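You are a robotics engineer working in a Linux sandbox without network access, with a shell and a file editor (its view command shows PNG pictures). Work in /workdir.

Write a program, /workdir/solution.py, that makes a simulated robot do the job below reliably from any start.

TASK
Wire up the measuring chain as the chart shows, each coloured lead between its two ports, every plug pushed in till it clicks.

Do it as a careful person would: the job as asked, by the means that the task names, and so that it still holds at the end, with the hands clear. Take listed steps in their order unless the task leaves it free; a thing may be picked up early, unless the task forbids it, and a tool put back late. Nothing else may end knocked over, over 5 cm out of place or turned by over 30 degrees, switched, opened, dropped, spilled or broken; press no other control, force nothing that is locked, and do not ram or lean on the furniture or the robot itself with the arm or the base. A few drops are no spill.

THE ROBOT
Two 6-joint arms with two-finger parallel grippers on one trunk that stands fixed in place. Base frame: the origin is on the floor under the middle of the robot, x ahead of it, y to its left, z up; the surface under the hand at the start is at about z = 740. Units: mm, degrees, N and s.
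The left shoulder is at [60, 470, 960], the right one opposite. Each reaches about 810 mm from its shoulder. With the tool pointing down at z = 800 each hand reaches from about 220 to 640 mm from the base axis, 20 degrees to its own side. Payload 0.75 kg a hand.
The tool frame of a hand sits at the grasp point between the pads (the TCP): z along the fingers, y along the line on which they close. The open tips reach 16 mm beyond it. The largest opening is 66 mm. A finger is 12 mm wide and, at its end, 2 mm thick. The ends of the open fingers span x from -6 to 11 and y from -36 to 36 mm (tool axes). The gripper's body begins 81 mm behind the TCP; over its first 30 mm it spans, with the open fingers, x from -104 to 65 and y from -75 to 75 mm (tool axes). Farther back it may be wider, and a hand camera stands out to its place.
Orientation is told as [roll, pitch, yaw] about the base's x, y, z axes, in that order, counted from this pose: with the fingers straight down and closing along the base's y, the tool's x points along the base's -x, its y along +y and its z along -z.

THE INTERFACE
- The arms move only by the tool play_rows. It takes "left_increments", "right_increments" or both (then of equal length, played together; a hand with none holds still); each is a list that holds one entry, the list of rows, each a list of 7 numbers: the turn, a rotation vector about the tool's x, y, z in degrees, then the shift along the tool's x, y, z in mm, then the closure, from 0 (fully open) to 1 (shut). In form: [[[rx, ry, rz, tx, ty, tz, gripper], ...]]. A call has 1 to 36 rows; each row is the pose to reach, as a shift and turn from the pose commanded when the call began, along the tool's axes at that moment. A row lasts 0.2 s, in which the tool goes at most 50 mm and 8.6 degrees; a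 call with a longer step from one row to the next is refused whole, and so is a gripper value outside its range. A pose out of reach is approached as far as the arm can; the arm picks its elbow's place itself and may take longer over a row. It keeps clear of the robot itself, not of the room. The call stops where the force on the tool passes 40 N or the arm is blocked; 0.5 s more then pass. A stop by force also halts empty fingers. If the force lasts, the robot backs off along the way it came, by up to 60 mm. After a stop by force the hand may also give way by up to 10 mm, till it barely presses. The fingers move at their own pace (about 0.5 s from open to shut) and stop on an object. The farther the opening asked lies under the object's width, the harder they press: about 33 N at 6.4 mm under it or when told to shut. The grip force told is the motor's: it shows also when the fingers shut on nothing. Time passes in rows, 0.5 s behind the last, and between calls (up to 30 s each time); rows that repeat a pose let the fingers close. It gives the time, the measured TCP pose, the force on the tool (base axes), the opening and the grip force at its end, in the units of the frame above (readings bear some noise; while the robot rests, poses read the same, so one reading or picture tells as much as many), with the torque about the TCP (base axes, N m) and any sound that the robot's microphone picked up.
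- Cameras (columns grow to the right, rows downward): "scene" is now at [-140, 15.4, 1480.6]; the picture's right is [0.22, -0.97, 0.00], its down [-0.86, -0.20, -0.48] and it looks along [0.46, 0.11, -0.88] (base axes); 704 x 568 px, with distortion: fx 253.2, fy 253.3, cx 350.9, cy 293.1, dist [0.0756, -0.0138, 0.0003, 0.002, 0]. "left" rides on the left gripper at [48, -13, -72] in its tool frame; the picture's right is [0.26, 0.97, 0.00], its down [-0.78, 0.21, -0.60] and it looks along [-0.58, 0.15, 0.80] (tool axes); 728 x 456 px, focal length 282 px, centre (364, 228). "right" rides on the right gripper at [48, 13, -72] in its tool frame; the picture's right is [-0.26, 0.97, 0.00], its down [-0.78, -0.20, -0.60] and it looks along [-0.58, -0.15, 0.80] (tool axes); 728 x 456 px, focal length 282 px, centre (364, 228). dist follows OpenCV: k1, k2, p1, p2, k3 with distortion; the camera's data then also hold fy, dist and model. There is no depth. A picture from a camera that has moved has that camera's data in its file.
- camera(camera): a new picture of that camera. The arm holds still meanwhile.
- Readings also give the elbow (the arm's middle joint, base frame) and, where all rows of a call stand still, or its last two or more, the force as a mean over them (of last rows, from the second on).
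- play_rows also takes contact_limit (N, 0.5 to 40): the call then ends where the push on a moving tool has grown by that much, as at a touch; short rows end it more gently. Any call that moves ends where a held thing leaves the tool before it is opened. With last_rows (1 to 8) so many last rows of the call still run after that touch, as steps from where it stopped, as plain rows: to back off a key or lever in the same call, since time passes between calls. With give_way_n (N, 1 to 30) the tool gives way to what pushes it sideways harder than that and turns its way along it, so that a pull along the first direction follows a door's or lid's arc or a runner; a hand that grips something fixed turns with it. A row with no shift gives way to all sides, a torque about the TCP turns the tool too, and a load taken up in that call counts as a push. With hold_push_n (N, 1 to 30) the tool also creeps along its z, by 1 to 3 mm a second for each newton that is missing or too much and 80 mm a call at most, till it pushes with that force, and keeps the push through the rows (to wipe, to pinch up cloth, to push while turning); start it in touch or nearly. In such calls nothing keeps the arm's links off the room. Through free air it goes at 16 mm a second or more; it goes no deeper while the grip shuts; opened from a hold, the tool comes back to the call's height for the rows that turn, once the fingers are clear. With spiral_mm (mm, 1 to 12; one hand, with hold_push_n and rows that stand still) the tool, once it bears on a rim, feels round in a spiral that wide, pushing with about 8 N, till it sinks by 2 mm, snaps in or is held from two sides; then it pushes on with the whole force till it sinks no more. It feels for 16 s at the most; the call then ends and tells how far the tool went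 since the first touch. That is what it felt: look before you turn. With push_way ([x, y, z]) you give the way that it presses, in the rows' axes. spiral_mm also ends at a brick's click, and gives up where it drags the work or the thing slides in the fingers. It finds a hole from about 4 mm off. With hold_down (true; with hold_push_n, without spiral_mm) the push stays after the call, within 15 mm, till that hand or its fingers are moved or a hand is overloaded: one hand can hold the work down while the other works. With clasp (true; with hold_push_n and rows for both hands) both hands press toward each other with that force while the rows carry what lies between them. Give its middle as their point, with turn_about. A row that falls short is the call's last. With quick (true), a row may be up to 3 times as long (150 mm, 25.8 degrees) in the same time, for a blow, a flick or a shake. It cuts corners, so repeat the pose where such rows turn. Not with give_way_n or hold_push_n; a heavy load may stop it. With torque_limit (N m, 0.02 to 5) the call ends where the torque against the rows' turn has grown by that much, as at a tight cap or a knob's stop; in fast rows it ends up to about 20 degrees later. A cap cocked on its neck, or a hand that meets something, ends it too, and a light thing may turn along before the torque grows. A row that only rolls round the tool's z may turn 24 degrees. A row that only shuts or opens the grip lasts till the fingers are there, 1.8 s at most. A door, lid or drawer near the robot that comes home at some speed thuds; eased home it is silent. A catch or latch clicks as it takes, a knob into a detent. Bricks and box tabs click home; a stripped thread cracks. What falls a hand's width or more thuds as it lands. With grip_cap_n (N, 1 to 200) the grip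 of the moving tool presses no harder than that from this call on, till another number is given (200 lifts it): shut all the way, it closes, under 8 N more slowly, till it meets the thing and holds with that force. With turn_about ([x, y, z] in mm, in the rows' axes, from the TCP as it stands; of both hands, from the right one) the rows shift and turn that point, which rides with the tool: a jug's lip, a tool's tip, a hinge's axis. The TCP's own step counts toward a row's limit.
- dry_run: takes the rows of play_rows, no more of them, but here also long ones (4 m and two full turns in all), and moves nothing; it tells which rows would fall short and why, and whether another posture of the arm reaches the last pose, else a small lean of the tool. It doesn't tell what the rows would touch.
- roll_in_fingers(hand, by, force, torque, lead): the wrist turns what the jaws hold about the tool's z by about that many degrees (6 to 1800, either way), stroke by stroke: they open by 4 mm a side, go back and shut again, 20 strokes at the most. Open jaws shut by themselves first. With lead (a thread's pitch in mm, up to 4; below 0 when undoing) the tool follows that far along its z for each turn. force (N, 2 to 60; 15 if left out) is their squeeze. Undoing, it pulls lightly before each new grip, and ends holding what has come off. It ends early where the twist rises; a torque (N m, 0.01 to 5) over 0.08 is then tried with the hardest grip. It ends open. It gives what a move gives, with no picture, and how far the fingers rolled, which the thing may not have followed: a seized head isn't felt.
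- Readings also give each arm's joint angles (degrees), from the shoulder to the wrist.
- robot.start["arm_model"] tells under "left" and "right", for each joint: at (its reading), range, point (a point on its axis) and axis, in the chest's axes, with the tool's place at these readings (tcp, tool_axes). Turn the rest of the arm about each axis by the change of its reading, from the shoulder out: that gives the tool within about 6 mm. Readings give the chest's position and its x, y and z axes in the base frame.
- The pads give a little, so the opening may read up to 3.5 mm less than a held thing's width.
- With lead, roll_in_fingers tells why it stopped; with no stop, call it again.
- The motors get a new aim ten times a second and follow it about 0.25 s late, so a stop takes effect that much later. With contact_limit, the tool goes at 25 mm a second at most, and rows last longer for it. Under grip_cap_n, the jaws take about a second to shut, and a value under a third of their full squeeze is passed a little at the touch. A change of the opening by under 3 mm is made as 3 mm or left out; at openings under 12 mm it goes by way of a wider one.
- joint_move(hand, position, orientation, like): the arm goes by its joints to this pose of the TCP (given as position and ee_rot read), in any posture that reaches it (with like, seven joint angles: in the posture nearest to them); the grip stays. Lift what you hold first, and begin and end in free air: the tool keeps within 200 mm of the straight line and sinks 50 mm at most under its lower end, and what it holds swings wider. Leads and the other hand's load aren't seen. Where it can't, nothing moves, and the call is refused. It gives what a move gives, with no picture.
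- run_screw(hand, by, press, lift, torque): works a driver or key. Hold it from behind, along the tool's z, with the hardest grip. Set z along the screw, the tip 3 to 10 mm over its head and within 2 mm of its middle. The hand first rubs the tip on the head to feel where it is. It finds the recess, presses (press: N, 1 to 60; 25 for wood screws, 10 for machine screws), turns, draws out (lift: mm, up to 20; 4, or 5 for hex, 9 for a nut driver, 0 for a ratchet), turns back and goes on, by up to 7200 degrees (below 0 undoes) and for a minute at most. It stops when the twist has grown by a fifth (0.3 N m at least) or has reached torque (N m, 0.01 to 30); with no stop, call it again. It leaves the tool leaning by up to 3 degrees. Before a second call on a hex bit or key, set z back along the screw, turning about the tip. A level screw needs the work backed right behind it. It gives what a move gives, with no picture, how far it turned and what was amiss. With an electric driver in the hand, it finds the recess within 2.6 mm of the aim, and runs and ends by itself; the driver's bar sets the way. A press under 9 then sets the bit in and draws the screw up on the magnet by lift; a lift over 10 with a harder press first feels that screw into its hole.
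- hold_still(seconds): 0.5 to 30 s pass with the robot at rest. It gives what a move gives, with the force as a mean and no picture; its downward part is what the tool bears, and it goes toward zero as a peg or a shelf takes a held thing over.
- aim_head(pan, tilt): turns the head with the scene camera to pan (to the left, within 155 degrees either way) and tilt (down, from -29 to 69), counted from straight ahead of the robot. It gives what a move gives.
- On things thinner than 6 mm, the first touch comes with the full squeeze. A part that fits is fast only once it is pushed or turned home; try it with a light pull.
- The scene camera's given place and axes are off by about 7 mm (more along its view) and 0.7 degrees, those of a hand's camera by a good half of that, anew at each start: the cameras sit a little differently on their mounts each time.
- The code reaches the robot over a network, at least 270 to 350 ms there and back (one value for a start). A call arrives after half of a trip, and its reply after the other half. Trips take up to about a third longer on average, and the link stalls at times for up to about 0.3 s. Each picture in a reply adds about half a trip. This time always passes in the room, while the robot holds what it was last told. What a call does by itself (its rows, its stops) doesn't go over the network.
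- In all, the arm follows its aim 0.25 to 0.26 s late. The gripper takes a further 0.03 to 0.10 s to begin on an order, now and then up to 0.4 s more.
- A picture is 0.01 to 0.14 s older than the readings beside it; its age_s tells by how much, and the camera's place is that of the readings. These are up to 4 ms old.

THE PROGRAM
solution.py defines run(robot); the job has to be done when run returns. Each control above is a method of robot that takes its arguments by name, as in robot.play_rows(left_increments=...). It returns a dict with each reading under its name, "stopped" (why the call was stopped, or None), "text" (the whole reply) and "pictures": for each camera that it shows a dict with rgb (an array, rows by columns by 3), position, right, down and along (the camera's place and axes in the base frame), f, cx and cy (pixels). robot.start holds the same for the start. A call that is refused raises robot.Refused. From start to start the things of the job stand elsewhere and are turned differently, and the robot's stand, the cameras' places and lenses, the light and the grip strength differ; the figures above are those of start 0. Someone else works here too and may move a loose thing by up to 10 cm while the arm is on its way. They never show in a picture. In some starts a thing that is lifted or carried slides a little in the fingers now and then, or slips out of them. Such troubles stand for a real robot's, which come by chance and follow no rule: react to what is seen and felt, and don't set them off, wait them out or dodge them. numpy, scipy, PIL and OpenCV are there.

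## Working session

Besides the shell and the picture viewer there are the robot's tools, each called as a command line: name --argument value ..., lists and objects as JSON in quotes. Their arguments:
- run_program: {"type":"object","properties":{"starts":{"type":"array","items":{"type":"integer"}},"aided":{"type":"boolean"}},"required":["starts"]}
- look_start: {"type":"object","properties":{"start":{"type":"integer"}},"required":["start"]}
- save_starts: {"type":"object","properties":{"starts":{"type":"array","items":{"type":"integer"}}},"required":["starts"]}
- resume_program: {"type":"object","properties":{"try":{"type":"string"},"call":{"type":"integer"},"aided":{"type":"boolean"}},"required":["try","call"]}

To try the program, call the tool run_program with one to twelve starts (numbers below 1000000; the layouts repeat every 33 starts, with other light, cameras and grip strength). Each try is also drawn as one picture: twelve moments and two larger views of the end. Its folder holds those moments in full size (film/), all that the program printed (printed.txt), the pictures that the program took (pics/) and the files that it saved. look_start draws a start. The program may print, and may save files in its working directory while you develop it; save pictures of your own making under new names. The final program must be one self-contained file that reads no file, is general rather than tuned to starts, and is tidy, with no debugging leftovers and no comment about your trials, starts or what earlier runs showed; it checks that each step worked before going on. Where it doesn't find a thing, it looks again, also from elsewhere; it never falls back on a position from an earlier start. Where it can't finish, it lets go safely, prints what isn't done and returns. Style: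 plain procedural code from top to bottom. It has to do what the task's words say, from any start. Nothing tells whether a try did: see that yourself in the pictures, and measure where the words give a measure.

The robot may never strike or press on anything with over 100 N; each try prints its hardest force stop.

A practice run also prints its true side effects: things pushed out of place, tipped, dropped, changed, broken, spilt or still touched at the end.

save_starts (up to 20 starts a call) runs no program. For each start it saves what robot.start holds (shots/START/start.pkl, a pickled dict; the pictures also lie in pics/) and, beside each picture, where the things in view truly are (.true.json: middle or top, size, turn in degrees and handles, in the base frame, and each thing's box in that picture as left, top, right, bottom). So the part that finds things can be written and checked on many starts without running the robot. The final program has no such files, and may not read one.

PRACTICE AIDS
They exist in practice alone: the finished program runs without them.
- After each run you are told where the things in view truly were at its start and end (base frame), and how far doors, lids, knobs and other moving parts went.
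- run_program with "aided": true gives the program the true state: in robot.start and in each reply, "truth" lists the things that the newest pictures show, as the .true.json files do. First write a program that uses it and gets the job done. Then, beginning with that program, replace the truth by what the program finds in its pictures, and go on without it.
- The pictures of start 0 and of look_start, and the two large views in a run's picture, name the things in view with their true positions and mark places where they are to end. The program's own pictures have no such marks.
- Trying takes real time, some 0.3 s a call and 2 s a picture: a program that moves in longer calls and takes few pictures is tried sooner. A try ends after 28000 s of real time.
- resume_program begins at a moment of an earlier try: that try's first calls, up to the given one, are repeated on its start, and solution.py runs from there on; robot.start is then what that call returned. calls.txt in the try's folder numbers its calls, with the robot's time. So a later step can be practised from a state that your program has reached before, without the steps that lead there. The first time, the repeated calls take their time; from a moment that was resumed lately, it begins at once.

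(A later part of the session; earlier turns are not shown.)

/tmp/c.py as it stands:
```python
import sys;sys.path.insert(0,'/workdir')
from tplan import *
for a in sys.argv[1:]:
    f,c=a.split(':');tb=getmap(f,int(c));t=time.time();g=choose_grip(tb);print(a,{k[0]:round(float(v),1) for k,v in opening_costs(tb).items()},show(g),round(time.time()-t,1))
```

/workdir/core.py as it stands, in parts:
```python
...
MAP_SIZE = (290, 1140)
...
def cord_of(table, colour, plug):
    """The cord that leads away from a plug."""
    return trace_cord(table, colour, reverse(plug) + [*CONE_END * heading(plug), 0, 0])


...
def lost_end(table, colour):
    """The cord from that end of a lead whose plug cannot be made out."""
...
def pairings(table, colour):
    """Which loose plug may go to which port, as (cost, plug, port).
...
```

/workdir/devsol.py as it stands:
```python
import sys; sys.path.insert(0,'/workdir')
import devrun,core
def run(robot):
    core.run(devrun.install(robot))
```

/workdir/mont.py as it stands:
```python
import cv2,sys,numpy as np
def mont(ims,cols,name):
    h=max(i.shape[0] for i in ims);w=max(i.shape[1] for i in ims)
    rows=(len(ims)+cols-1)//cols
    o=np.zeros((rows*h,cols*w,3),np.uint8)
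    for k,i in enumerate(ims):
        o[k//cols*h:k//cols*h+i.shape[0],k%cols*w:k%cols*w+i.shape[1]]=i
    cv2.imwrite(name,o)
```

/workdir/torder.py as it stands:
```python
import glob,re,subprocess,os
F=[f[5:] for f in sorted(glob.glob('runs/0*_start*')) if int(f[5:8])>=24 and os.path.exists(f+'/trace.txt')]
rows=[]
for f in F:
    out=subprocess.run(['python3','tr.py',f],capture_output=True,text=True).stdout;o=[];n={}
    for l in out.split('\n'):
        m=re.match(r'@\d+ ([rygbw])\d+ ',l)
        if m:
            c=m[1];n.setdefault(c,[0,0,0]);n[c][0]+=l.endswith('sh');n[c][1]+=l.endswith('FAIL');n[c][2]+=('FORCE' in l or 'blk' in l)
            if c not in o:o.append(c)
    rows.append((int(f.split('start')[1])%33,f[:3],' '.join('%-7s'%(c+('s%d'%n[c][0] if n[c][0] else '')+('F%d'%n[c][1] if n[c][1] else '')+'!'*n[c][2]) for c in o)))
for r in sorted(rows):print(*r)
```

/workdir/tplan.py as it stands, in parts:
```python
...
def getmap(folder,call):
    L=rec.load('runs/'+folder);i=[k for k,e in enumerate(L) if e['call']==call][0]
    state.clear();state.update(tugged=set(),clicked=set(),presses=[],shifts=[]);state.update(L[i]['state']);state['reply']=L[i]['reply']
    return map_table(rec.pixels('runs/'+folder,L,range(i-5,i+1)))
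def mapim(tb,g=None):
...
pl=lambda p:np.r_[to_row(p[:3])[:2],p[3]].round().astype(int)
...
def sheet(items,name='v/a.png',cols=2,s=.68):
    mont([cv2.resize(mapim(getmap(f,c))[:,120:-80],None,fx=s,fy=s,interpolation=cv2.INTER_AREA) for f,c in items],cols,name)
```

```bash
cd /workdir && python3 /tmp/c.py 033_start1324:278 033_start1324:301 033_start1352:296 032_start1014:339 033_start1320:301 2>&1 | tail -8; python3 tr.py 033_start1320 033_start1342 033_start1351
```

```text
033_start1324:278 {'r': 6.7, 'g': 0.0} ('green', 8, 'left', 'r3', '[-28 165 459]', 'turn', 40, 'lean', -20, 'roll', 0, None, 'op 31 cost 6.9', (72.9, '[-180    0   60]')) 1.6
033_start1324:301 {'r': 6.6, 'g': 0.0} ('green', 8, 'left', 'r3', '[-25 147 439]', 'turn', -40, 'lean', 40, 'roll', 0, None, 'op 31 cost 7.2', (90.9, '[-160  -25   40]')) 2.1
033_start1352:296 {'r': 6.9, 'g': 0.0} ('green', 8, 'left', 'r3', '[-55 186 431]', 'turn', 0, 'lean', 20, 'roll', 0, None, 'op 17 cost 5.5', (54.9, '[-100  -25   20]')) 2.0
032_start1014:339 {'g': 7.7, 'w': 0.0} ('white', 10, 'right', 'r3', '[ -57 -156  373]', 'turn', 0, 'lean', 0, 'roll', 0, None, 'op 17 cost 4.8', (36.9, '[-120 -325 -120]')) 2.3
033_start1320:301 {'r': 6.4, 'g': 0.0} ('green', 8, 'left', 'r7', '[-71 340  91]', 'turn', 0, 'lean', 15, 'roll', -8, None, 'op 22 cost 4.6', (None, '[-160  -25  -60]')) 1.9
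== 033_start1320
@70 y2 R P(-196,-181,107) l15 $2.7 >(-80,0,40) sh
@91 y2 L P(-80,-4,41) l32 $1.0 p4 ok
@123 y5 L P(-54,11,332) l26 $0.4 p3 ok
@153 w10 R P(-53,-115,104) l26 r-7 $2.0 p4 ok
@185 w7 R P(-112,-149,51) l14 $0.8 p4 ok
@215 b9 R C(-149,51,455) l20 $4.9 36.9>(-100,-225,-80) w3.9 sh
@237 b9 R P(-79,-214,318) l32 $0.7 p4 ok
@270 b6 R P(-174,-34,82) l20 $0.7 p4 ok
@301 g8 L P(-71,340,91) l15 r-8 $4.6 >(-160,-25,-60) sh
@322 g8 R P(-160,-22,301) l26 $0.8 p3 ok
@352 g3 L P(-137,64,70) l32 $0.6 p4 ok
@383 r4 L P(-207,324,98) l32 r13 $1.9 p4 ok
@416 r1 L C(-249,98,476) t-140 l-20 $14.1 216.9>(-200,275,100) w4.2 sh
@439 r1 L C(-233,177,453) t140 l40 $7.3 54.9>(-140,300,80) w3.4 sh
@460 r1 L P(-108,285,53) l32 $1.1 p5 ok
 p7X  pressed 4 [1, 2, 3, 4, 5, 6, 7, 8, 9, 10] set()

== 033_start1342
@70 y2 R P(-217,-195,75) l0 $5.5 >(-180,150,59) sh
@93 y2 L P(-178,145,56) l26 $0.4 p4 ok
@124 y5 R P(-214,31,263) l32 $0.2 p4 ok
@156 w10 R P(-45,-45,70) l15 r-8 $3.5 >(-120,-325,-101) sh
@177 w10 R P(-119,-332,304) l20 $1.7 p5 ok
@208 w7 R P(-96,-56,51) l14 $0.8 p4 ok
@240 b9 R P(-162,12,99) l26 $1.3 p4 ok
@271 b6 R P(-92,-57,88) l32 $0.6 FAIL
@292 b6 R P(-87,-62,85) l20 $1.6 p4 ok
@324 g8 L P(-36,382,89) t25 l-30 $5.7 >(-200,225,79) sh
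@346 g8 R P(-236,253,156) l14 r-13 $2.6 p4 ok
@378 g3 L P(-170,302,80) l32 $1.8 p5 ok
@409 r4 L P(-84,458,107) l20 $1.6 p4 ok
@439 r1 L P(-134,364,100) l20 $0.6 p4 ok

== 033_start1351
@70 y2 R P(-206,-150,80) t25 l30 r8 $5.0 >(-100,225,80) sh
@92 y2 L P(-93,222,68) l32 $2.5 p5 ok
@126 y5 R P(-34,76,336) l32 $2.9 p3 ok
@158 w10 R P(-36,-87,99) l26 r-13 $3.2 p4 ok
@188 w7 R P(-103,-115,55) l14 r7 $1.8 p3 ok
@218 b9 R P(-144,130,92) l32 $1.2 p5 ok
@251 b6 R P(-124,71,81) l14 $1.1 p4 ok
@282 g8 L P(-59,358,119) t-25 l0 r-15 $6.1 >(-100,100,-60) sh
@304 g8 R P(-84,98,24) l32 $1.0 p5 ok
@337 g3 L P(-109,192,80) l26 $2.5 p3 ok
@368 r4 L P(-190,345,83) l26 r7 $1.8 p4 ok
@397 r1 L P(-226,311,83) t-25 l-30 r8 $4.5 >(-140,350,40) sh
@419 r1 L P(-137,345,68) l32 $0.6 p2 ok
```

```bash
cd /workdir && timeout 500 python3 mock.py | tail -1; cp devsol.py solution.py
```

```text
Not done: the white lead is not clicked into the test receiver's input.
```

run_program --starts '[2009,1984,2012,1999,1986,1990,2006,2008,1983,1993,1997,2007]' --aided true

```text
start 2009: the program ran to its end; ended at 1255 s after 537 calls; force stops 0; side effects: none; picture: runs/034_start2009/film.png
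truly, at the start (base frame, mm): red coaxial lead middle [288.0, 216.0, 743.0]; red coaxial plug middle [266.0, 340.0, 747.0], turned 22.0 degrees; red coaxial plug middle [310.0, 340.0, 747.0], turned 124.0 degrees; yellow coaxial lead middle [216.0, -296.0, 745.0]; yellow coaxial plug middle [236.0, -185.0, 747.0], turned -170.0 degrees; green coaxial lead middle [370.0, 91.0, 743.0]; green coaxial plug middle [367.0, 246.0, 747.0], turned 157.0 degrees; green coaxial plug middle [410.0, 236.0, 747.0], turned 0.0 degrees; blue coaxial lead middle [284.0, -110.0, 743.0]; blue coaxial plug middle [294.0, -3.0, 747.0], turned 96.0 degrees; blue coaxial plug middle [334.0, -22.0, 748.0], turned 32.0 degrees; white coaxial lead middle [325.0, -238.0, 743.0]; white coaxial plug middle [362.0, -117.0, 747.0], turned 129.0 degrees; white coaxial plug middle [401.0, -136.0, 747.0], turned 59.0 degrees; wiring chart middle [693.0, -73.0, 898.0], turned -92.0 degrees
truly, at the end (base frame, mm): red coaxial lead middle [316.0, 181.0, 762.0]; red coaxial plug middle [430.0, 289.0, 782.0], turned 98.0 degrees; red coaxial plug middle [430.0, 71.0, 782.0], turned -80.0 degrees; yellow coaxial lead middle [392.0, 125.0, 773.0]; yellow coaxial plug middle [430.0, 211.0, 782.0], turned 89.0 degrees; yellow coaxial plug middle [430.0, 9.0, 782.0], turned 90.0 degrees; green coaxial lead middle [416.0, -11.0, 777.0]; green coaxial plug middle [430.0, 149.0, 782.0], turned 107.0 degrees; green coaxial plug middle [430.0, -209.0, 782.0], turned -90.0 degrees; blue coaxial lead middle [332.0, -173.0, 766.0]; blue coaxial plug middle [430.0, -69.0, 782.0], turned -90.0 degrees; blue coaxial plug middle [430.0, -270.0, 782.0], turned -91.0 degrees; white coaxial lead middle [316.0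, -241.0, 762.0]; white coaxial plug middle [430.0, -131.0, 782.0], turned -79.0 degrees; white coaxial plug middle [430.0, -349.0, 782.0], turned -89.0 degrees
All ten plugs have clicked home.

start 1984: the program ran to its end; ended at 1341 s after 587 calls; force stops 0; side effects: none; picture: runs/034_start1984/film.png
truly, at the start (base frame, mm): red coaxial lead middle [352.0, 169.0, 743.0]; red coaxial plug middle [356.0, 295.0, 747.0], turned 18.0 degrees; red coaxial plug middle [399.0, 286.0, 747.0], turned 56.0 degrees; yellow coaxial lead middle [366.0, -314.0, 743.0]; yellow coaxial plug middle [349.0, -200.0, 747.0], turned 25.0 degrees; yellow coaxial plug middle [387.0, -203.0, 747.0], turned 162.0 degrees; green coaxial lead middle [486.0, 102.0, 743.0]; green coaxial plug middle [462.0, 255.0, 747.0], turned 179.0 degrees; green coaxial plug middle [505.0, 261.0, 747.0], turned 29.0 degrees; blue coaxial lead middle [337.0, -88.0, 743.0]; blue coaxial plug middle [329.0, 26.0, 747.0], turned 94.0 degrees; blue coaxial plug middle [373.0, 20.0, 747.0], turned 148.0 degrees; white coaxial lead middle [441.0, -226.0, 743.0]; white coaxial plug middle [442.0, -99.0, 747.0], turned 153.0 degrees; white coaxial plug middle [485.0, -107.0, 747.0], turned 24.0 degrees
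truly, at the end (base frame, mm): red coaxial lead middle [415.0, 231.0, 762.0]; red coaxial plug middle [530.0, 338.0, 782.0], turned 87.0 degrees; red coaxial plug middle [529.0, 122.0, 782.0], turned -80.0 degrees; yellow coaxial lead middle [431.0, 161.0, 761.0]; yellow coaxial plug middle [529.0, 261.0, 782.0], turned 90.0 degrees; yellow coaxial plug middle [530.0, 59.0, 782.0], turned 89.0 degrees; green coaxial lead middle [458.0, 15.0, 775.0]; green coaxial plug middle [530.0, 199.0, 782.0], turned -91.0 degrees; green coaxial plug middle [529.0, -159.0, 783.0], turned -98.0 degrees; blue coaxial lead middle [428.0, -121.0, 764.0]; blue coaxial plug middle [529.0, -20.0, 782.0], turned 99.0 degrees; blue coaxial plug middle [529.0, -220.0, 782.0], turned 62.0 degrees; white coaxial lead middle [416.0, -190.0, 759.0]; white coaxial plug middle [529.0, -82.0, 782.0], turned 82.0 degrees; white coaxial plug middle [529.0, -298.0, 782.0], turned -66.0 degrees
All ten plugs have clicked home.

start 2012: the program ran to its end; ended at 1064 s after 462 calls; force stops 0; side effects: none; picture: runs/034_start2012/film.png
truly, at the start (base frame, mm): red coaxial lead middle [265.0, 319.0, 743.0]; red coaxial plug middle [225.0, 439.0, 747.0], turned 38.0 degrees; red coaxial plug middle [269.0, 445.0, 747.0], turned 76.0 degrees; yellow coaxial lead middle [257.0, -241.0, 743.0]; yellow coaxial plug middle [223.0, -131.0, 747.0], turned 38.0 degrees; yellow coaxial plug middle [267.0, -127.0, 747.0], turned 166.0 degrees; green coaxial lead middle [334.0, 122.0, 743.0]; green coaxial plug middle [365.0, 277.0, 747.0], turned 144.0 degrees; green coaxial plug middle [407.0, 262.0, 747.0], turned 19.0 degrees; blue coaxial lead middle [225.0, -25.0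, 743.0]; blue coaxial plug middle [259.0, 84.0, 747.0], turned 142.0 degrees; white coaxial lead middle [367.0, -132.0, 743.0]; white coaxial plug middle [362.0, -6.0, 747.0], turned 153.0 degrees; white coaxial plug middle [405.0, -11.0, 747.0], turned 21.0 degrees; wiring chart middle [689.0, -37.0, 898.0], turned -86.0 degrees
truly, at the end (base frame, mm): red coaxial lead middle [315.0, 230.0, 765.0]; red coaxial plug middle [429.0, 339.0, 783.0], turned -174.0 degrees; red coaxial plug middle [429.0, 122.0, 782.0], turned -91.0 degrees; yellow coaxial lead middle [335.0, 136.0, 765.0]; yellow coaxial plug middle [429.0, 260.0, 782.0], turned 91.0 degrees; yellow coaxial plug middle [429.0, 59.0, 781.0], turned 77.0 degrees; green coaxial lead middle [301.0, 21.0, 759.0]; green coaxial plug middle [430.0, 199.0, 782.0], turned 88.0 degrees; green coaxial plug middle [430.0, -159.0, 782.0], turned -87.0 degrees; blue coaxial lead middle [328.0, -121.0, 765.0]; blue coaxial plug middle [429.0, -20.0, 782.0], turned -92.0 degrees; blue coaxial plug middle [430.0, -220.0, 782.0], turned -90.0 degrees; white coaxial lead middle [316.0, -191.0, 761.0]; white coaxial plug middle [430.0, -81.0, 782.0], turned -88.0 degrees; white coaxial plug middle [430.0, -299.0, 782.0], turned -83.0 degrees
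All ten plugs have clicked home.

start 1999: the program ran to its end; ended at 1323 s after 551 calls; force stops 0; side effects: none; picture: runs/034_start1999/film.png
truly, at the start (base frame, mm): red coaxial lead middle [444.0, 282.0, 743.0]; red coaxial plug middle [437.0, 408.0, 747.0], turned 16.0 degrees; red coaxial plug middle [481.0, 403.0, 747.0], turned 143.0 degrees; yellow coaxial lead middle [355.0, -344.0, 743.0]; yellow coaxial plug middle [352.0, -227.0, 747.0], turned 44.0 degrees; yellow coaxial plug middle [395.0, -240.0, 747.0], turned 159.0 degrees; green coaxial lead middle [561.0, 190.0, 790.0]; green coaxial plug middle [460.0, 283.0, 748.0], turned 32.0 degrees; green coaxial plug middle [496.0, 308.0, 747.0], turned 39.0 degrees; blue coaxial lead middle [456.0, -132.0, 743.0]; blue coaxial plug middle [439.0, -19.0, 747.0], turned 55.0 degrees; blue coaxial plug middle [484.0, -21.0, 747.0], turned 163.0 degrees; white coaxial lead middle [468.0, -285.0, 744.0]; white coaxial plug middle [471.0, -156.0, 748.0], turned -93.0 degrees; white coaxial plug middle [508.0, -168.0, 747.0], turned 150.0 degrees
truly, at the end (base frame, mm): red coaxial lead middle [416.0, 181.0, 761.0]; red coaxial plug middle [530.0, 289.0, 782.0], turned 65.0 degrees; red coaxial plug middle [530.0, 72.0, 782.0], turned 83.0 degrees; yellow coaxial lead middle [429.0, 110.0, 763.0]; yellow coaxial plug middle [530.0, 211.0, 782.0], turned -88.0 degrees; yellow coaxial plug middle [530.0, 9.0, 782.0], turned -83.0 degrees; green coaxial lead middle [405.0, -39.0, 757.0]; green coaxial plug middle [530.0, -209.0, 782.0], turned 90.0 degrees; green coaxial plug middle [529.0, 148.0, 782.0], turned -89.0 degrees; blue coaxial lead middle [459.0,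 -153.0, 773.0]; blue coaxial plug middle [530.0, -69.0, 782.0], turned 100.0 degrees; blue coaxial plug middle [530.0, -271.0, 782.0], turned 95.0 degrees; white coaxial lead middle [418.0, -249.0, 762.0]; white coaxial plug middle [529.0, -131.0, 781.0], turned 72.0 degrees; white coaxial plug middle [530.0, -349.0, 782.0], turned 151.0 degrees
All ten plugs have clicked home.

start 1986: the program ran to its end; ended at 1913 s after 808 calls; force stops 1, the hardest at 44 N; side effects: none; picture: runs/034_start1986/film.png
truly, at the start (base frame, mm): red coaxial lead middle [371.0, 216.0, 743.0]; red coaxial plug middle [352.0, 328.0, 747.0], turned 73.0 degrees; red coaxial plug middle [393.0, 344.0, 747.0], turned 44.0 degrees; yellow coaxial lead middle [288.0, -380.0, 743.0]; yellow coaxial plug middle [270.0, -267.0, 747.0], turned 30.0 degrees; yellow coaxial plug middle [314.0, -268.0, 747.0], turned 159.0 degrees; green coaxial lead middle [446.0, 11.0, 743.0]; green coaxial plug middle [402.0, 159.0, 747.0], turned -171.0 degrees; green coaxial plug middle [445.0, 171.0, 747.0], turned 36.0 degrees; blue coaxial lead middle [335.0, -139.0, 743.0]; blue coaxial plug middle [317.0, -25.0, 747.0], turned 128.0 degrees; blue coaxial plug middle [361.0, -27.0, 747.0], turned 145.0 degrees; white coaxial lead middle [414.0, -260.0, 743.0]; white coaxial plug middle [398.0, -135.0, 747.0], turned 158.0 degrees; white coaxial plug middle [442.0, -137.0, 747.0], turned 24.0 degrees
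truly, at the end (base frame, mm): red coaxial lead middle [367.0, 133.0, 760.0]; red coaxial plug middle [479.0, 239.0, 782.0], turned 87.0 degrees; red coaxial plug middle [480.0, 21.0, 782.0], turned -93.0 degrees; yellow coaxial lead middle [384.0, 76.0, 765.0]; yellow coaxial plug middle [480.0, 161.0, 782.0], turned -89.0 degrees; yellow coaxial plug middle [480.0, -41.0, 782.0], turned 90.0 degrees; green coaxial lead middle [352.0, -71.0, 759.0]; green coaxial plug middle [479.0, 98.0, 782.0], turned 75.0 degrees; green coaxial plug middle [480.0, -259.0, 782.0], turned 90.0 degrees; blue coaxial lead middle [378.0, -221.0, 765.0]; blue coaxial plug middle [480.0, -119.0, 782.0], turned -88.0 degrees; blue coaxial plug middle [480.0, -321.0, 782.0], turned -90.0 degrees; white coaxial lead middle [366.0, -291.0, 762.0]; white coaxial plug middle [480.0, -181.0, 782.0], turned -88.0 degrees; white coaxial plug middle [480.0, -399.0, 782.0], turned -90.0 degrees
All ten plugs have clicked home.

start 1990: the program ran to its end; ended at 1190 s after 502 calls; force stops 0; side effects: none; picture: runs/034_start1990/film.png
truly, at the start (base frame, mm): red coaxial lead middle [348.0, 297.0, 743.0]; red coaxial plug middle [369.0, 422.0, 747.0], turned 10.0 degrees; red coaxial plug middle [411.0, 407.0, 747.0], turned 48.0 degrees; yellow coaxial lead middle [408.0, -319.0, 743.0]; yellow coaxial plug middle [327.0, -237.0, 747.0], turned 64.0 degrees; yellow coaxial plug middle [364.0, -213.0, 747.0], turned -166.0 degrees; green coaxial lead middle [466.0, 64.0, 743.0]; green coaxial plug middle [460.0, 191.0, 747.0], turned -176.0 degrees; green coaxial plug middle [503.0, 200.0, 747.0], turned 63.0 degrees; blue coaxial lead middle [433.0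, -117.0, 743.0]; blue coaxial plug middle [455.0, -36.0, 748.0], turned 160.0 degrees; blue coaxial plug middle [499.0, -28.0, 748.0], turned 110.0 degrees; white coaxial lead middle [486.0, -286.0, 743.0]; white coaxial plug middle [430.0, -172.0, 748.0], turned 176.0 degrees; white coaxial plug middle [472.0, -160.0, 747.0], turned 42.0 degrees
truly, at the end (base frame, mm): red coaxial lead middle [416.0, 179.0, 765.0]; red coaxial plug middle [530.0, 289.0, 782.0], turned 78.0 degrees; red coaxial plug middle [530.0, 71.0, 782.0], turned -91.0 degrees; yellow coaxial lead middle [428.0, 107.0, 761.0]; yellow coaxial plug middle [529.0, 210.0, 782.0], turned -89.0 degrees; yellow coaxial plug middle [529.0, 9.0, 781.0], turned -72.0 degrees; green coaxial lead middle [441.0, -24.0, 774.0]; green coaxial plug middle [529.0, 148.0, 782.0], turned 90.0 degrees; green coaxial plug middle [529.0, -210.0, 783.0], turned 89.0 degrees; blue coaxial lead middle [433.0, -154.0, 764.0]; blue coaxial plug middle [530.0, -70.0, 782.0], turned 92.0 degrees; blue coaxial plug middle [530.0, -271.0, 782.0], turned 88.0 degrees; white coaxial lead middle [415.0, -240.0, 761.0]; white coaxial plug middle [530.0, -131.0, 782.0], turned -86.0 degrees; white coaxial plug middle [529.0, -348.0, 782.0], turned -63.0 degrees
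All ten plugs have clicked home.

start 2006: the program ran to its end; ended at 1747 s after 777 calls; force stops 1, the hardest at 40 N; side effects: none; picture: runs/034_start2006/film.png
truly, at the start (base frame, mm): red coaxial lead middle [394.0, 238.0, 743.0]; red coaxial plug middle [390.0, 349.0, 747.0], turned 87.0 degrees; red coaxial plug middle [433.0, 361.0, 747.0], turned 38.0 degrees; yellow coaxial lead middle [281.0, -354.0, 743.0]; yellow coaxial plug middle [276.0, -240.0, 747.0], turned 21.0 degrees; yellow coaxial plug middle [320.0, -247.0, 748.0], turned 140.0 degrees; green coaxial lead middle [410.0, 33.0, 748.0]; green coaxial plug middle [402.0, 162.0, 747.0], turned 154.0 degrees; green coaxial plug middle [443.0, 148.0, 747.0], turned 142.0 degrees; blue coaxial lead middle [320.0, -170.0, 743.0]; blue coaxial plug middle [309.0, -63.0, 747.0], turned 12.0 degrees; blue coaxial plug middle [350.0, -80.0, 747.0], turned 0.0 degrees; white coaxial lead middle [453.0, -184.0, 743.0]; white coaxial plug middle [415.0, -64.0, 748.0], turned 164.0 degrees; white coaxial plug middle [458.0, -56.0, 748.0], turned 29.0 degrees
truly, at the end (base frame, mm): red coaxial lead middle [369.0, 146.0, 762.0]; red coaxial plug middle [480.0, 239.0, 782.0], turned 80.0 degrees; red coaxial plug middle [480.0, 21.0, 782.0], turned -37.0 degrees; yellow coaxial lead middle [378.0, 52.0, 762.0]; yellow coaxial plug middle [479.0, 160.0, 782.0], turned -79.0 degrees; yellow coaxial plug middle [479.0, -41.0, 781.0], turned 86.0 degrees; green coaxial lead middle [376.0, -95.0, 786.0]; green coaxial plug middle [478.0, -259.0, 781.0], turned -79.0 degrees; blue coaxial lead middle [382.0, -230.0, 766.0]; blue coaxial plug middle [480.0, -120.0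, 782.0], turned -88.0 degrees; blue coaxial plug middle [479.0, -321.0, 782.0], turned -90.0 degrees; white coaxial lead middle [366.0, -290.0, 761.0]; white coaxial plug middle [479.0, -182.0, 782.0], turned -82.0 degrees; white coaxial plug middle [479.0, -399.0, 782.0], turned -88.0 degrees
Not done: the green lead is not clicked into the high pass filter's output.

start 2008: the program ran to its end; ended at 1218 s after 517 calls; force stops 0; side effects: none; picture: runs/034_start2008/film.png
truly, at the start (base frame, mm): red coaxial lead middle [373.0, 92.0, 743.0]; red coaxial plug middle [345.0, 204.0, 747.0], turned 92.0 degrees; red coaxial plug middle [389.0, 205.0, 747.0], turned 16.0 degrees; yellow coaxial lead middle [318.0, -339.0, 743.0]; yellow coaxial plug middle [297.0, -226.0, 747.0], turned 30.0 degrees; yellow coaxial plug middle [341.0, -227.0, 747.0], turned 160.0 degrees; green coaxial lead middle [457.0, 13.0, 743.0]; green coaxial plug middle [454.0, 161.0, 747.0], turned -178.0 degrees; green coaxial plug middle [498.0, 168.0, 747.0], turned 25.0 degrees; blue coaxial lead middle [295.0, -82.0, 743.0]; blue coaxial plug middle [330.0, 27.0, 748.0], turned 47.0 degrees; blue coaxial plug middle [368.0, 6.0, 748.0], turned 8.0 degrees; white coaxial lead middle [505.0, -222.0, 743.0]; white coaxial plug middle [450.0, -115.0, 748.0], turned -169.0 degrees; white coaxial plug middle [489.0, -94.0, 747.0], turned 38.0 degrees; wiring chart middle [800.0, -99.0, 898.0], turned -85.0 degrees
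truly, at the end (base frame, mm): red coaxial lead middle [421.0, 133.0, 761.0]; red coaxial plug middle [530.0, 238.0, 782.0], turned 94.0 degrees; red coaxial plug middle [529.0, 22.0, 782.0], turned -88.0 degrees; yellow coaxial lead middle [428.0, 63.0, 767.0]; yellow coaxial plug middle [530.0, 161.0, 782.0], turned -94.0 degrees; yellow coaxial plug middle [529.0, -40.0, 782.0], turned -94.0 degrees; green coaxial lead middle [402.0, -79.0, 760.0]; green coaxial plug middle [530.0, 99.0, 782.0], turned -89.0 degrees; green coaxial plug middle [530.0, -259.0, 782.0], turned 86.0 degrees; blue coaxial lead middle [428.0, -219.0, 765.0]; blue coaxial plug middle [530.0, -119.0, 782.0], turned 89.0 degrees; blue coaxial plug middle [530.0, -321.0, 782.0], turned 83.0 degrees; white coaxial lead middle [416.0, -287.0, 761.0]; white coaxial plug middle [530.0, -181.0, 782.0], turned -88.0 degrees; white coaxial plug middle [529.0, -399.0, 782.0], turned -91.0 degrees
All ten plugs have clicked home.

start 1983: the program ran to its end; ended at 1143 s after 484 calls; force stops 0; side effects: none; picture: runs/034_start1983/film.png
truly, at the start (base frame, mm): red coaxial lead middle [385.0, 224.0, 743.0]; red coaxial plug middle [363.0, 330.0, 747.0], turned 80.0 degrees; red coaxial plug middle [401.0, 352.0, 747.0], turned 52.0 degrees; yellow coaxial lead middle [298.0, -342.0, 743.0]; yellow coaxial plug middle [248.0, -240.0, 747.0], turned 46.0 degrees; yellow coaxial plug middle [290.0, -228.0, 747.0], turned 176.0 degrees; green coaxial lead middle [426.0, 82.0, 743.0]; green coaxial plug middle [410.0, 240.0, 747.0], turned 172.0 degrees; green coaxial plug middle [454.0, 238.0, 747.0], turned 30.0 degrees; blue coaxial lead middle [281.0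, -94.0, 743.0]; blue coaxial plug middle [285.0, 20.0, 747.0], turned 109.0 degrees; blue coaxial plug middle [328.0, 10.0, 747.0], turned 137.0 degrees; white coaxial lead middle [433.0, -224.0, 743.0]; white coaxial plug middle [402.0, -101.0, 747.0], turned 164.0 degrees; white coaxial plug middle [446.0, -98.0, 747.0], turned 32.0 degrees
truly, at the end (base frame, mm): red coaxial lead middle [371.0, 147.0, 763.0]; red coaxial plug middle [480.0, 238.0, 782.0], turned 90.0 degrees; red coaxial plug middle [480.0, 21.0, 782.0], turned -84.0 degrees; yellow coaxial lead middle [378.0, 61.0, 766.0]; yellow coaxial plug middle [480.0, 161.0, 782.0], turned -96.0 degrees; yellow coaxial plug middle [479.0, -41.0, 781.0], turned 75.0 degrees; green coaxial lead middle [351.0, -80.0, 758.0]; green coaxial plug middle [480.0, 98.0, 782.0], turned 75.0 degrees; green coaxial plug middle [479.0, -259.0, 782.0], turned -89.0 degrees; blue coaxial lead middle [378.0, -219.0, 765.0]; blue coaxial plug middle [480.0, -120.0, 782.0], turned 88.0 degrees; blue coaxial plug middle [479.0, -321.0, 782.0], turned -87.0 degrees; white coaxial lead middle [365.0, -293.0, 762.0]; white coaxial plug middle [479.0, -182.0, 782.0], turned -90.0 degrees; white coaxial plug middle [479.0, -399.0, 782.0], turned -89.0 degrees
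All ten plugs have clicked home.

start 1993: the program ran to its end; ended at 1054 s after 451 calls; force stops 0; side effects: none; picture: runs/034_start1993/film.png
truly, at the start (base frame, mm): red coaxial lead middle [336.0, 160.0, 743.0]; red coaxial plug middle [351.0, 285.0, 747.0], turned 13.0 degrees; red coaxial plug middle [393.0, 273.0, 747.0], turned 51.0 degrees; yellow coaxial lead middle [321.0, -395.0, 743.0]; yellow coaxial plug middle [337.0, -282.0, 747.0], turned 4.0 degrees; yellow coaxial plug middle [378.0, -296.0, 747.0], turned 145.0 degrees; green coaxial lead middle [425.0, 53.0, 743.0]; green coaxial plug middle [466.0, 206.0, 747.0], turned 148.0 degrees; green coaxial plug middle [507.0, 189.0, 747.0], turned 17.0 degrees; blue coaxial lead middle [350.0, -98.0, 744.0]; blue coaxial plug middle [333.0, 15.0, 747.0], turned 6.0 degrees; blue coaxial plug middle [379.0, 14.0, 748.0], turned -68.0 degrees; white coaxial lead middle [409.0, -188.0, 743.0]; white coaxial plug middle [458.0, -72.0, 747.0], turned 123.0 degrees; white coaxial plug middle [495.0, -96.0, 747.0], turned 5.0 degrees
truly, at the end (base frame, mm): red coaxial lead middle [416.0, 131.0, 764.0]; red coaxial plug middle [530.0, 239.0, 783.0], turned 136.0 degrees; red coaxial plug middle [530.0, 21.0, 782.0], turned -91.0 degrees; yellow coaxial lead middle [433.0, 37.0, 761.0]; yellow coaxial plug middle [529.0, 160.0, 782.0], turned -81.0 degrees; yellow coaxial plug middle [529.0, -42.0, 781.0], turned 87.0 degrees; green coaxial lead middle [401.0, -82.0, 759.0]; green coaxial plug middle [530.0, 99.0, 782.0], turned -98.0 degrees; green coaxial plug middle [530.0, -259.0, 782.0], turned -88.0 degrees; blue coaxial lead middle [429.0, -223.0,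 762.0]; blue coaxial plug middle [530.0, -119.0, 782.0], turned -87.0 degrees; blue coaxial plug middle [529.0, -321.0, 782.0], turned 73.0 degrees; white coaxial lead middle [418.0, -299.0, 763.0]; white coaxial plug middle [529.0, -182.0, 782.0], turned -89.0 degrees; white coaxial plug middle [529.0, -399.0, 782.0], turned -89.0 degrees
All ten plugs have clicked home.

start 1997: the program ran to its end; ended at 1608 s after 667 calls; force stops 3, the hardest at 47 N; side effects: none; picture: runs/034_start1997/film.png
truly, at the start (base frame, mm): red coaxial lead middle [457.0, 134.0, 743.0]; red coaxial plug middle [363.0, 218.0, 747.0], turned 67.0 degrees; red coaxial plug middle [397.0, 246.0, 747.0], turned 143.0 degrees; yellow coaxial lead middle [329.0, -401.0, 743.0]; yellow coaxial plug middle [316.0, -287.0, 747.0], turned 27.0 degrees; yellow coaxial plug middle [360.0, -290.0, 747.0], turned 156.0 degrees; green coaxial lead middle [502.0, 169.0, 745.0]; green coaxial plug middle [461.0, 312.0, 747.0], turned -168.0 degrees; green coaxial plug middle [501.0, 330.0, 747.0], turned -167.0 degrees; blue coaxial lead middle [377.0, -112.0, 743.0]; blue coaxial plug middle [364.0, 1.0, 747.0], turned 118.0 degrees; blue coaxial plug middle [408.0, -2.0, 747.0], turned 146.0 degrees; white coaxial lead middle [502.0, -310.0, 743.0]; white coaxial plug middle [461.0, -191.0, 747.0], turned -178.0 degrees; white coaxial plug middle [504.0, -182.0, 747.0], turned 23.0 degrees
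truly, at the end (base frame, mm): red coaxial lead middle [415.0, 127.0, 766.0]; red coaxial plug middle [529.0, 238.0, 782.0], turned -103.0 degrees; red coaxial plug middle [529.0, 21.0, 782.0], turned -95.0 degrees; yellow coaxial lead middle [478.0, 6.0, 780.0]; yellow coaxial plug middle [530.0, 160.0, 782.0], turned -86.0 degrees; yellow coaxial plug middle [530.0, -41.0, 782.0], turned 87.0 degrees; green coaxial lead middle [463.0, -89.0, 774.0]; green coaxial plug middle [530.0, 98.0, 782.0], turned 91.0 degrees; green coaxial plug middle [529.0, -259.0, 783.0], turned 98.0 degrees; blue coaxial lead middle [488.0, -203.0, 779.0]; blue coaxial plug middle [529.0, -320.0, 782.0], turned 90.0 degrees; blue coaxial plug middle [529.0, -119.0, 782.0], turned 84.0 degrees; white coaxial lead middle [416.0, -288.0, 761.0]; white coaxial plug middle [530.0, -181.0, 782.0], turned -88.0 degrees; white coaxial plug middle [530.0, -399.0, 782.0], turned 90.0 degrees
All ten plugs have clicked home.

start 2007: the program ran to its end; ended at 1513 s after 647 calls; force stops 0; side effects: none; picture: runs/034_start2007/film.png
truly, at the start (base frame, mm): red coaxial lead middle [382.0, 308.0, 749.0]; red coaxial plug middle [327.0, 421.0, 747.0], turned -169.0 degrees; red coaxial plug middle [370.0, 431.0, 747.0], turned 43.0 degrees; yellow coaxial lead middle [283.0, -245.0, 743.0]; yellow coaxial plug middle [273.0, -132.0, 747.0], turned 25.0 degrees; yellow coaxial plug middle [317.0, -136.0, 747.0], turned 155.0 degrees; green coaxial lead middle [351.0, 194.0, 743.0]; green coaxial plug middle [389.0, 348.0, 748.0], turned 18.0 degrees; green coaxial plug middle [430.0, 331.0, 747.0], turned 17.0 degrees; blue coaxial lead middle [326.0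, 34.0, 745.0]; blue coaxial plug middle [299.0, 144.0, 748.0], turned -135.0 degrees; blue coaxial plug middle [345.0, 148.0, 748.0], turned -132.0 degrees; white coaxial lead middle [463.0, -234.0, 743.0]; white coaxial plug middle [430.0, -118.0, 747.0], turned -172.0 degrees; white coaxial plug middle [471.0, -104.0, 747.0], turned 27.0 degrees; wiring chart middle [742.0, -20.0, 898.0], turned -92.0 degrees
truly, at the end (base frame, mm): red coaxial lead middle [424.0, 246.0, 765.0]; red coaxial plug middle [480.0, 120.0, 782.0], turned -89.0 degrees; red coaxial plug middle [480.0, 339.0, 782.0], turned -91.0 degrees; yellow coaxial lead middle [377.0, 155.0, 767.0]; yellow coaxial plug middle [480.0, 261.0, 782.0], turned 91.0 degrees; yellow coaxial plug middle [479.0, 60.0, 782.0], turned 84.0 degrees; green coaxial lead middle [416.0, 49.0, 773.0]; green coaxial plug middle [480.0, 199.0, 782.0], turned -89.0 degrees; green coaxial plug middle [480.0, -159.0, 782.0], turned 90.0 degrees; blue coaxial lead middle [381.0, -110.0, 766.0]; blue coaxial plug middle [480.0, -19.0, 782.0], turned -83.0 degrees; blue coaxial plug middle [479.0, -221.0, 782.0], turned -84.0 degrees; white coaxial lead middle [367.0, -181.0, 761.0]; white coaxial plug middle [480.0, -82.0, 782.0], turned 85.0 degrees; white coaxial plug middle [479.0, -299.0, 782.0], turned -89.0 degrees
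All ten plugs have clicked home.
```

```bash
cd /workdir && cp core.py solution.py; python3 torder.py | grep 034; python3 tr.py 034_start2006 034_start1986 034_start1997 | grep -v "p7X  pressed\|p[2-6] ok$"
```

```text
3 034 w       b       gs1     r       ys2    
4 034 ys1     w       b       gs4F4   r      
6 034 ys1     w       b       gs3F8!  r      
10 034 ys1     w       b       gs2     r      
13 034 b       ys1     ws1     gs1     r      
17 034 ys1     w       bs1F4!!! gs1     r      
19 034 gs2     r       ys1     ws2     b      
26 034 ys1     w       b       gs4F11!!! rs1    
27 034 ys2     ws1     bF1     gs2     rs3F1  
28 034 ws1     b       gs2     r       ys2    
29 034 ys2     ws1     b       gs2     r      
32 034 ys1     w       bs1     gs2     r      
== 034_start2006
@70 y2 R P(-218,-166,80) l0 $3.3 >(-200,125,60) sh
@276 g8 L P(-53,223,69) l15 $3.2 >(-180,0,-60) sh
@327 g3 R P(-52,-190,214) t180 l15 $4.4 >(-200,-50,-80) UNSEEN w25.7! FAIL
@344 g3 R P(-54,-189,209) t25 l0 $6.1 >(-200,-50,-80) w7.1! FAIL
@364 g3 R C(-98,48,481) l20 $6.8 54.9>(-80,150,40) w0.0! FAIL
@387 g3 R C(-88,36,481) l0 $6.9 72.9>(-200,100,60) w4.2 sh
@410 g3 R C(-51,-156,261) l20 $5.5 36.9>(-100,150,80) w2.2 #417blk FAIL
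@431 g3 R C(-51,-66,439) l0 $8.7 54.9>(-100,-175,120) w1.5 sh
@454 r4 L P(-61,436,106) l0 $2.8 >(-180,325,-120) sh
@536 None
@548 None
@560 g3 R C(-74,-216,374) l0 $5.4 54.9>(-160,-25,-80) w2.7 #569blk FAIL
@583 None
@595 g3 R C(-60,-138,642) l0 $5.9 72.9>(-160,-25,-80) UNSEEN w16.8! FAIL
@612 g3 R C(-64,-156,643) l0 $6.4 54.9>(-200,-50,-80) UNSEEN w17.0! FAIL
@629 g3 R C(-56,-170,317) t180 l-20 $7.4 72.9>(-160,-25,-80) w2.7 #638FORCE FAIL
@652 g3 R C(-40,-149,651) t40 l40 $7.7 54.9>(-160,-25,-80) UNSEEN w30.8! FAIL
@669 g3 R C(-48,-139,644) l0 $8.8 54.9>(-200,-50,-80) UNSEEN w17.7! FAIL
@686 None
@698 g3 R C(-87,68,511) l0 $7.7 36.9>(-160,0,120) w2.7 sh
@720 g3 R C(-62,-30,478) l20 $9.3 36.9>(-180,-75,120) UNSEEN w16.8! FAIL
@737 None
@749 None
@761 None
@773 None

== 034_start1986
@70 y2 R P(-225,-193,88) l0 $2.9 >(-200,125,59) sh
@273 g8 R C(-44,6,427) l0 $8.3 270.9>(-140,0,79) UNSEEN w17.4! FAIL
@290 g8 R C(-53,-6,423) l0 $8.5 288.9>(-140,0,79) UNSEEN w17.4! FAIL
@307 g8 R C(-43,23,441) t180 l0 $8.3 252.9>(-140,0,79) UNSEEN w17.4! FAIL
@324 g8 R C(-56,-11,435) l20 $10.0 288.9>(-120,-25,79) UNSEEN w17.1! FAIL
@341 g8 R C(-37,2,425) l20 $9.7 270.9>(-120,-25,79) UNSEEN w17.4! FAIL
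@421 g8 R C(-48,10,415) t180 l-20 $12.3 270.9>(-120,-25,79) UNSEEN w17.1! FAIL
@438 g3 L C(-81,199,464) l20 $4.7 36.9>(-140,400,99) w3.9 #446FORCE FAIL
@460 g8 L C(-40,199,434) l20 $6.8 90.9>(-120,0,-1) w0.0! FAIL
@482 g8 L C(-47,149,432) l0 $7.6 144.9>(-100,175,59) w3.9 sh
@505 g8 L P(-72,211,68) l30 $4.1 >(-100,0,-81) sh
@562 g3 L C(-58,220,417) t180 l0 $7.2 72.9>(-180,100,59) w3.6 sh

== 034_start1997
@70 y2 R P(-228,-212,83) l15 $2.7 >(-200,150,60) sh
@215 b9 R P(-127,136,83) l20 $1.0 #223FORCE #224['heard: thud'] FAIL
@237 b9 R P(-130,88,63) l14 $0.8 #246FORCE FAIL
@260 b9 R P(-118,58,51) l14 $0.8 #269FORCE FAIL
@283 b9 R P(-122,61,52) l26 $2.1 NOFIT FAIL
@307 b6 R P(-66,-181,228) t180 l15 $2.8 >(-200,-50,120) sh
@432 g8 L C(-37,331,450) t-40 l40 $6.7 54.9>(-200,175,80) w3.5 sh
```

```bash
cd /workdir && python3 - <<'E'
from tplan import *
sheet([('034_start2006',c) for c in (276,297,327,364,410,454)]+[('034_start1986',c) for c in (273,438)]+[('034_start1997',c) for c in (215,237,283,307)])
E
python3 tr.py 034_start2006 | sed -n 8,12p; grep -n -A8 "@215 t" runs/034_start1997/trace.txt | cut -c1-250
```

```text
@244 b6 R P(-166,-90,72) l14 $0.8 p4 ok
@276 g8 L P(-53,223,69) l15 $3.2 >(-180,0,-60) sh
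@297 g8 R P(-182,100,33) l32 $0.9 p4 ok
@327 g3 R P(-52,-190,214) t180 l15 $4.4 >(-200,-50,-80) UNSEEN w25.7! FAIL
@344 g3 R P(-54,-189,209) t25 l0 $6.1 >(-200,-50,-80) w7.1! FAIL
50:@215 t=510 map 2.2s r[-179  294  128]2.0 r[-144  321  128]2.0 g[-82 387 113]2.0 g[-42 405 115]1.9 b[-127  136   83]2.0 b[-166  141   80]1.5
51-@ order {'red': 14.1, 'green': 5.0, 'blue': 0.0}
52-GRIP 0.6s ('blue', 9, 'right', 'r7', '[-127  136   83]', 'turn', 0, 'lean', 20, 'roll', 0, -12, 'op 26 cost 1.0', False)
53-  @218 again [ 1.1  0.6 -1.3  1.8  3.8]
54-  @220 run_in [ 0.9 -0.8  0.4] [-0.2 -0.   1.2  0.7 -0.7 -0.7]
55-  @222 take 13.5 27.9 [-1.2  0.  -0.2]
56-   # 223 play_rows ['stopped in row 13 (right hand): the force on the tool passed its limit at 47 N (the readings are from after th']
57-   # 224 play_rows ['heard: thud']
58-  -> failed [2, 5, 7, 10]
```

View /workdir/v/a.png

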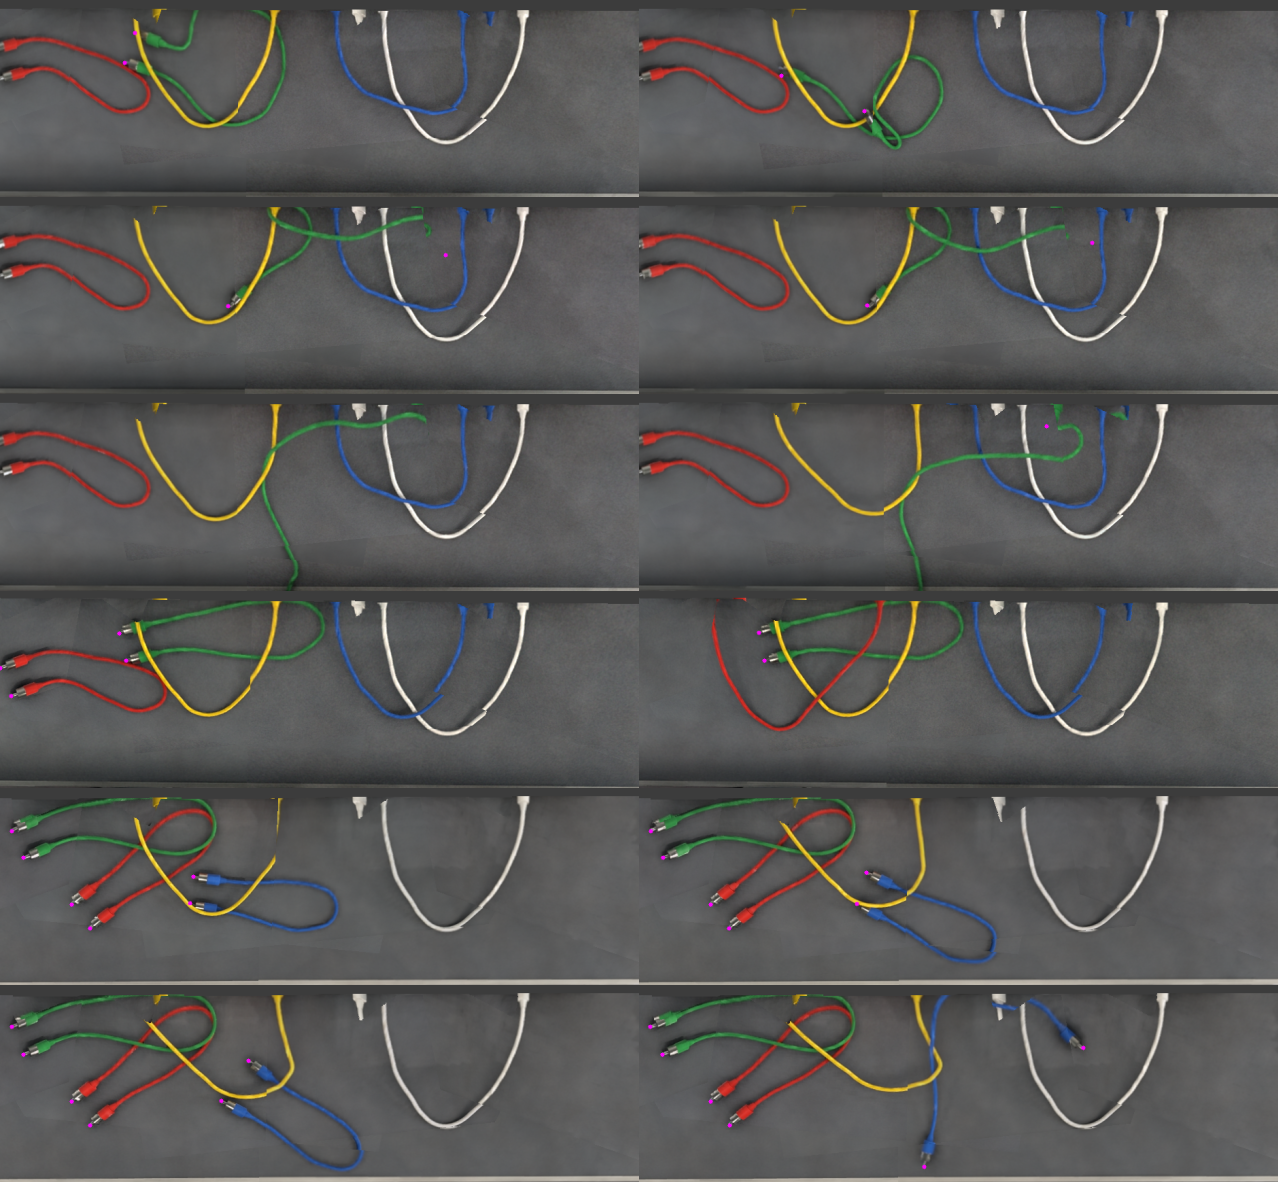

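```bash
cd /workdir && python3 tr.py 034_start1984 034_start2007| grep -v "p7X  pressed\|p[2-6] ok$"; cat > /tmp/tc.py <<'E'
import sys;sys.path.insert(0,'/workdir')
from tplan import *
ims=[]
for a in sys.argv[1:]:
    f,c,col=a.split(':');tb=getmap(f,int(c));im=mapim(tb)
    P=lambda p:(int(MAP_SIZE[1]-1-(p[1]-tb['corner'][1])),int(MAP_SIZE[0]-1-(p[0]-tb['corner'][0])))
    cost,plug,port=min(pairings(tb,col),key=lambda p:p[0])
    cord=lost_end(tb,col) if plug is None else cord_of(tb,col,plug)
    print(a,[(round(s,2),pl(p).tolist(),int(p[2]-740)) for s,p in tb['plugs'][col]],port,len(cord),[int(p[2]-740) for p in cord[::3]])
    for p in cord:cv2.circle(im,P(p),2,(255,0,255) if p[2]<752 else (0,255,255),-1)
    ims.append(cv2.resize(im[:,120:-200],None,fx=.75,fy=.75,interpolation=cv2.INTER_AREA))
mont(ims,2,'v/a.png')
E
python3 /tmp/tc.py 034_start1986:273:green 034_start1986:460:green 034_start2006:327:green 034_start2006:364:green 034_start2006:410:green 034_start2006:431:green 034_start2006:560:green 034_start2006:737:green
```

```text
== 034_start1984
@70 y2 R P(-196,-225,90) l30 $3.1 >(-140,75,80) sh
@278 g3 L P(-82,228,98) l20 $0.7 w3.5! FAIL
@355 g3 L C(-41,162,426) l20 $5.3 72.9>(-120,375,-60) w3.5 sh
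@406 g8 L P(-54,222,38) l30 $4.6 >(-200,-75,-80) sh
@428 g8 R P(-211,121,28) l32 r7 $1.2 UNSEEN w21.6! FAIL
@445 g8 L P(-187,123,0) l15 $2.7 >(-200,-50,-60) UNSEEN w26.0! FAIL
@462 g8 L P(-215,120,188) l15 $3.7 >(-200,-50,-60) UNSEEN w26.0! FAIL
@479 g8 L C(-260,109,551) l20 $6.1 36.9>(-80,0,-60) w4.0 sh
@500 g8 L C(-113,62,721) l20 $5.3 54.9>(-200,50,60) w4.0 sh

== 034_start2007
@70 y2 R P(-222,-156,86) l15 $3.1 >(-120,-125,-60) sh
@121 y5 L C(-223,141,641) l0 $6.0 72.9>(-200,200,-100) w3.7 sh
@170 w10 R P(-21,-129,108) l-15 r-15 $4.5 >(-120,-300,-100) sh
@253 b9 R P(-148,122,94) l38 $1.4 p4X caughtF NOFIT FAIL
@347 g8 L C(-76,263,798) l0 $5.6 54.9>(-180,-25,60) w4.0 sh
@398 g3 R C(-255,-138,544) l20 $5.9 36.9>(-80,0,60) w3.7 sh
@449 r1 L P(-138,48,310) l20 $10.3 UNSEEN w20.5! FAIL
@466 r1 L C(-160,1,428) l20 $6.2 144.9>(-180,300,-80) w3.4 sh
@487 r1 L P(-252,280,63) l-15 $5.2 >(-180,350,60) sh
@509 r1 L P(-173,310,23) t25 l15 $3.5 >(-100,375,60) sh

034_start1986:273:green [(np.float64(1.64), [-48, 245, 107], 7), (np.float64(1.5), [-90, 234, 105], 7)] 8 45 [4, 3, 3, 3, 3, 3, 3, 3, 6, 15, 26, 36, 44, 53, 63]
034_start1986:460:green [(np.float64(1.98), [-101, 314, 84], 33), (np.float64(1.94), [-28, 288, 86], 7)] 8 96 [6, 3, 3, 6, 6, 6, 6, 6, 4, 3, 3, 3, 3, 3, 3, 3, 3, 3, 3, 3, 3, 3, 4, 6, 7, 7, 9, 12, 15, 20, 26, 31]
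034_start2006:327:green [(np.float64(1.67), [-52, -190, 214], 39), (np.float64(1.4), [-133, 91, 133], 6)] 3 49 [40, 34, 25, 20, 23, 33, 42, 47, 52, 55, 58, 59, 58, 55, 49, 45, 39]
034_start2006:364:green [(np.float64(1.48), [-133, 91, 130], 6), (np.float64(1.44), [-56, -187, 264], 40)] 3 35 [6, 6, 7, 3, 3, 3, 3, 3, 8, 5, 3, 9]
034_start2006:410:green [] 3 70 [39, 44, 48, 48, 48, 51, 53, 56, 59, 59, 56, 50, 42, 33, 24, 16, 8, 3, 3, 3, 3, 3, 3, 3]
034_start2006:431:green [] 3 25 [67, 58, 53, 51, 51, 51, 48, 45, 42]
034_start2006:560:green [(np.float64(1.36), [-43, -180, 73], 41)] 3 80 [42, 47, 57, 61, 59, 59, 59, 60, 62, 62, 61, 59, 59, 59, 58, 55, 51, 43, 35, 29, 22, 15, 9, 3, 3, 8, 5]
034_start2006:737:green [] 3 16 [36, 46, 52, 55, 50, 42]
```

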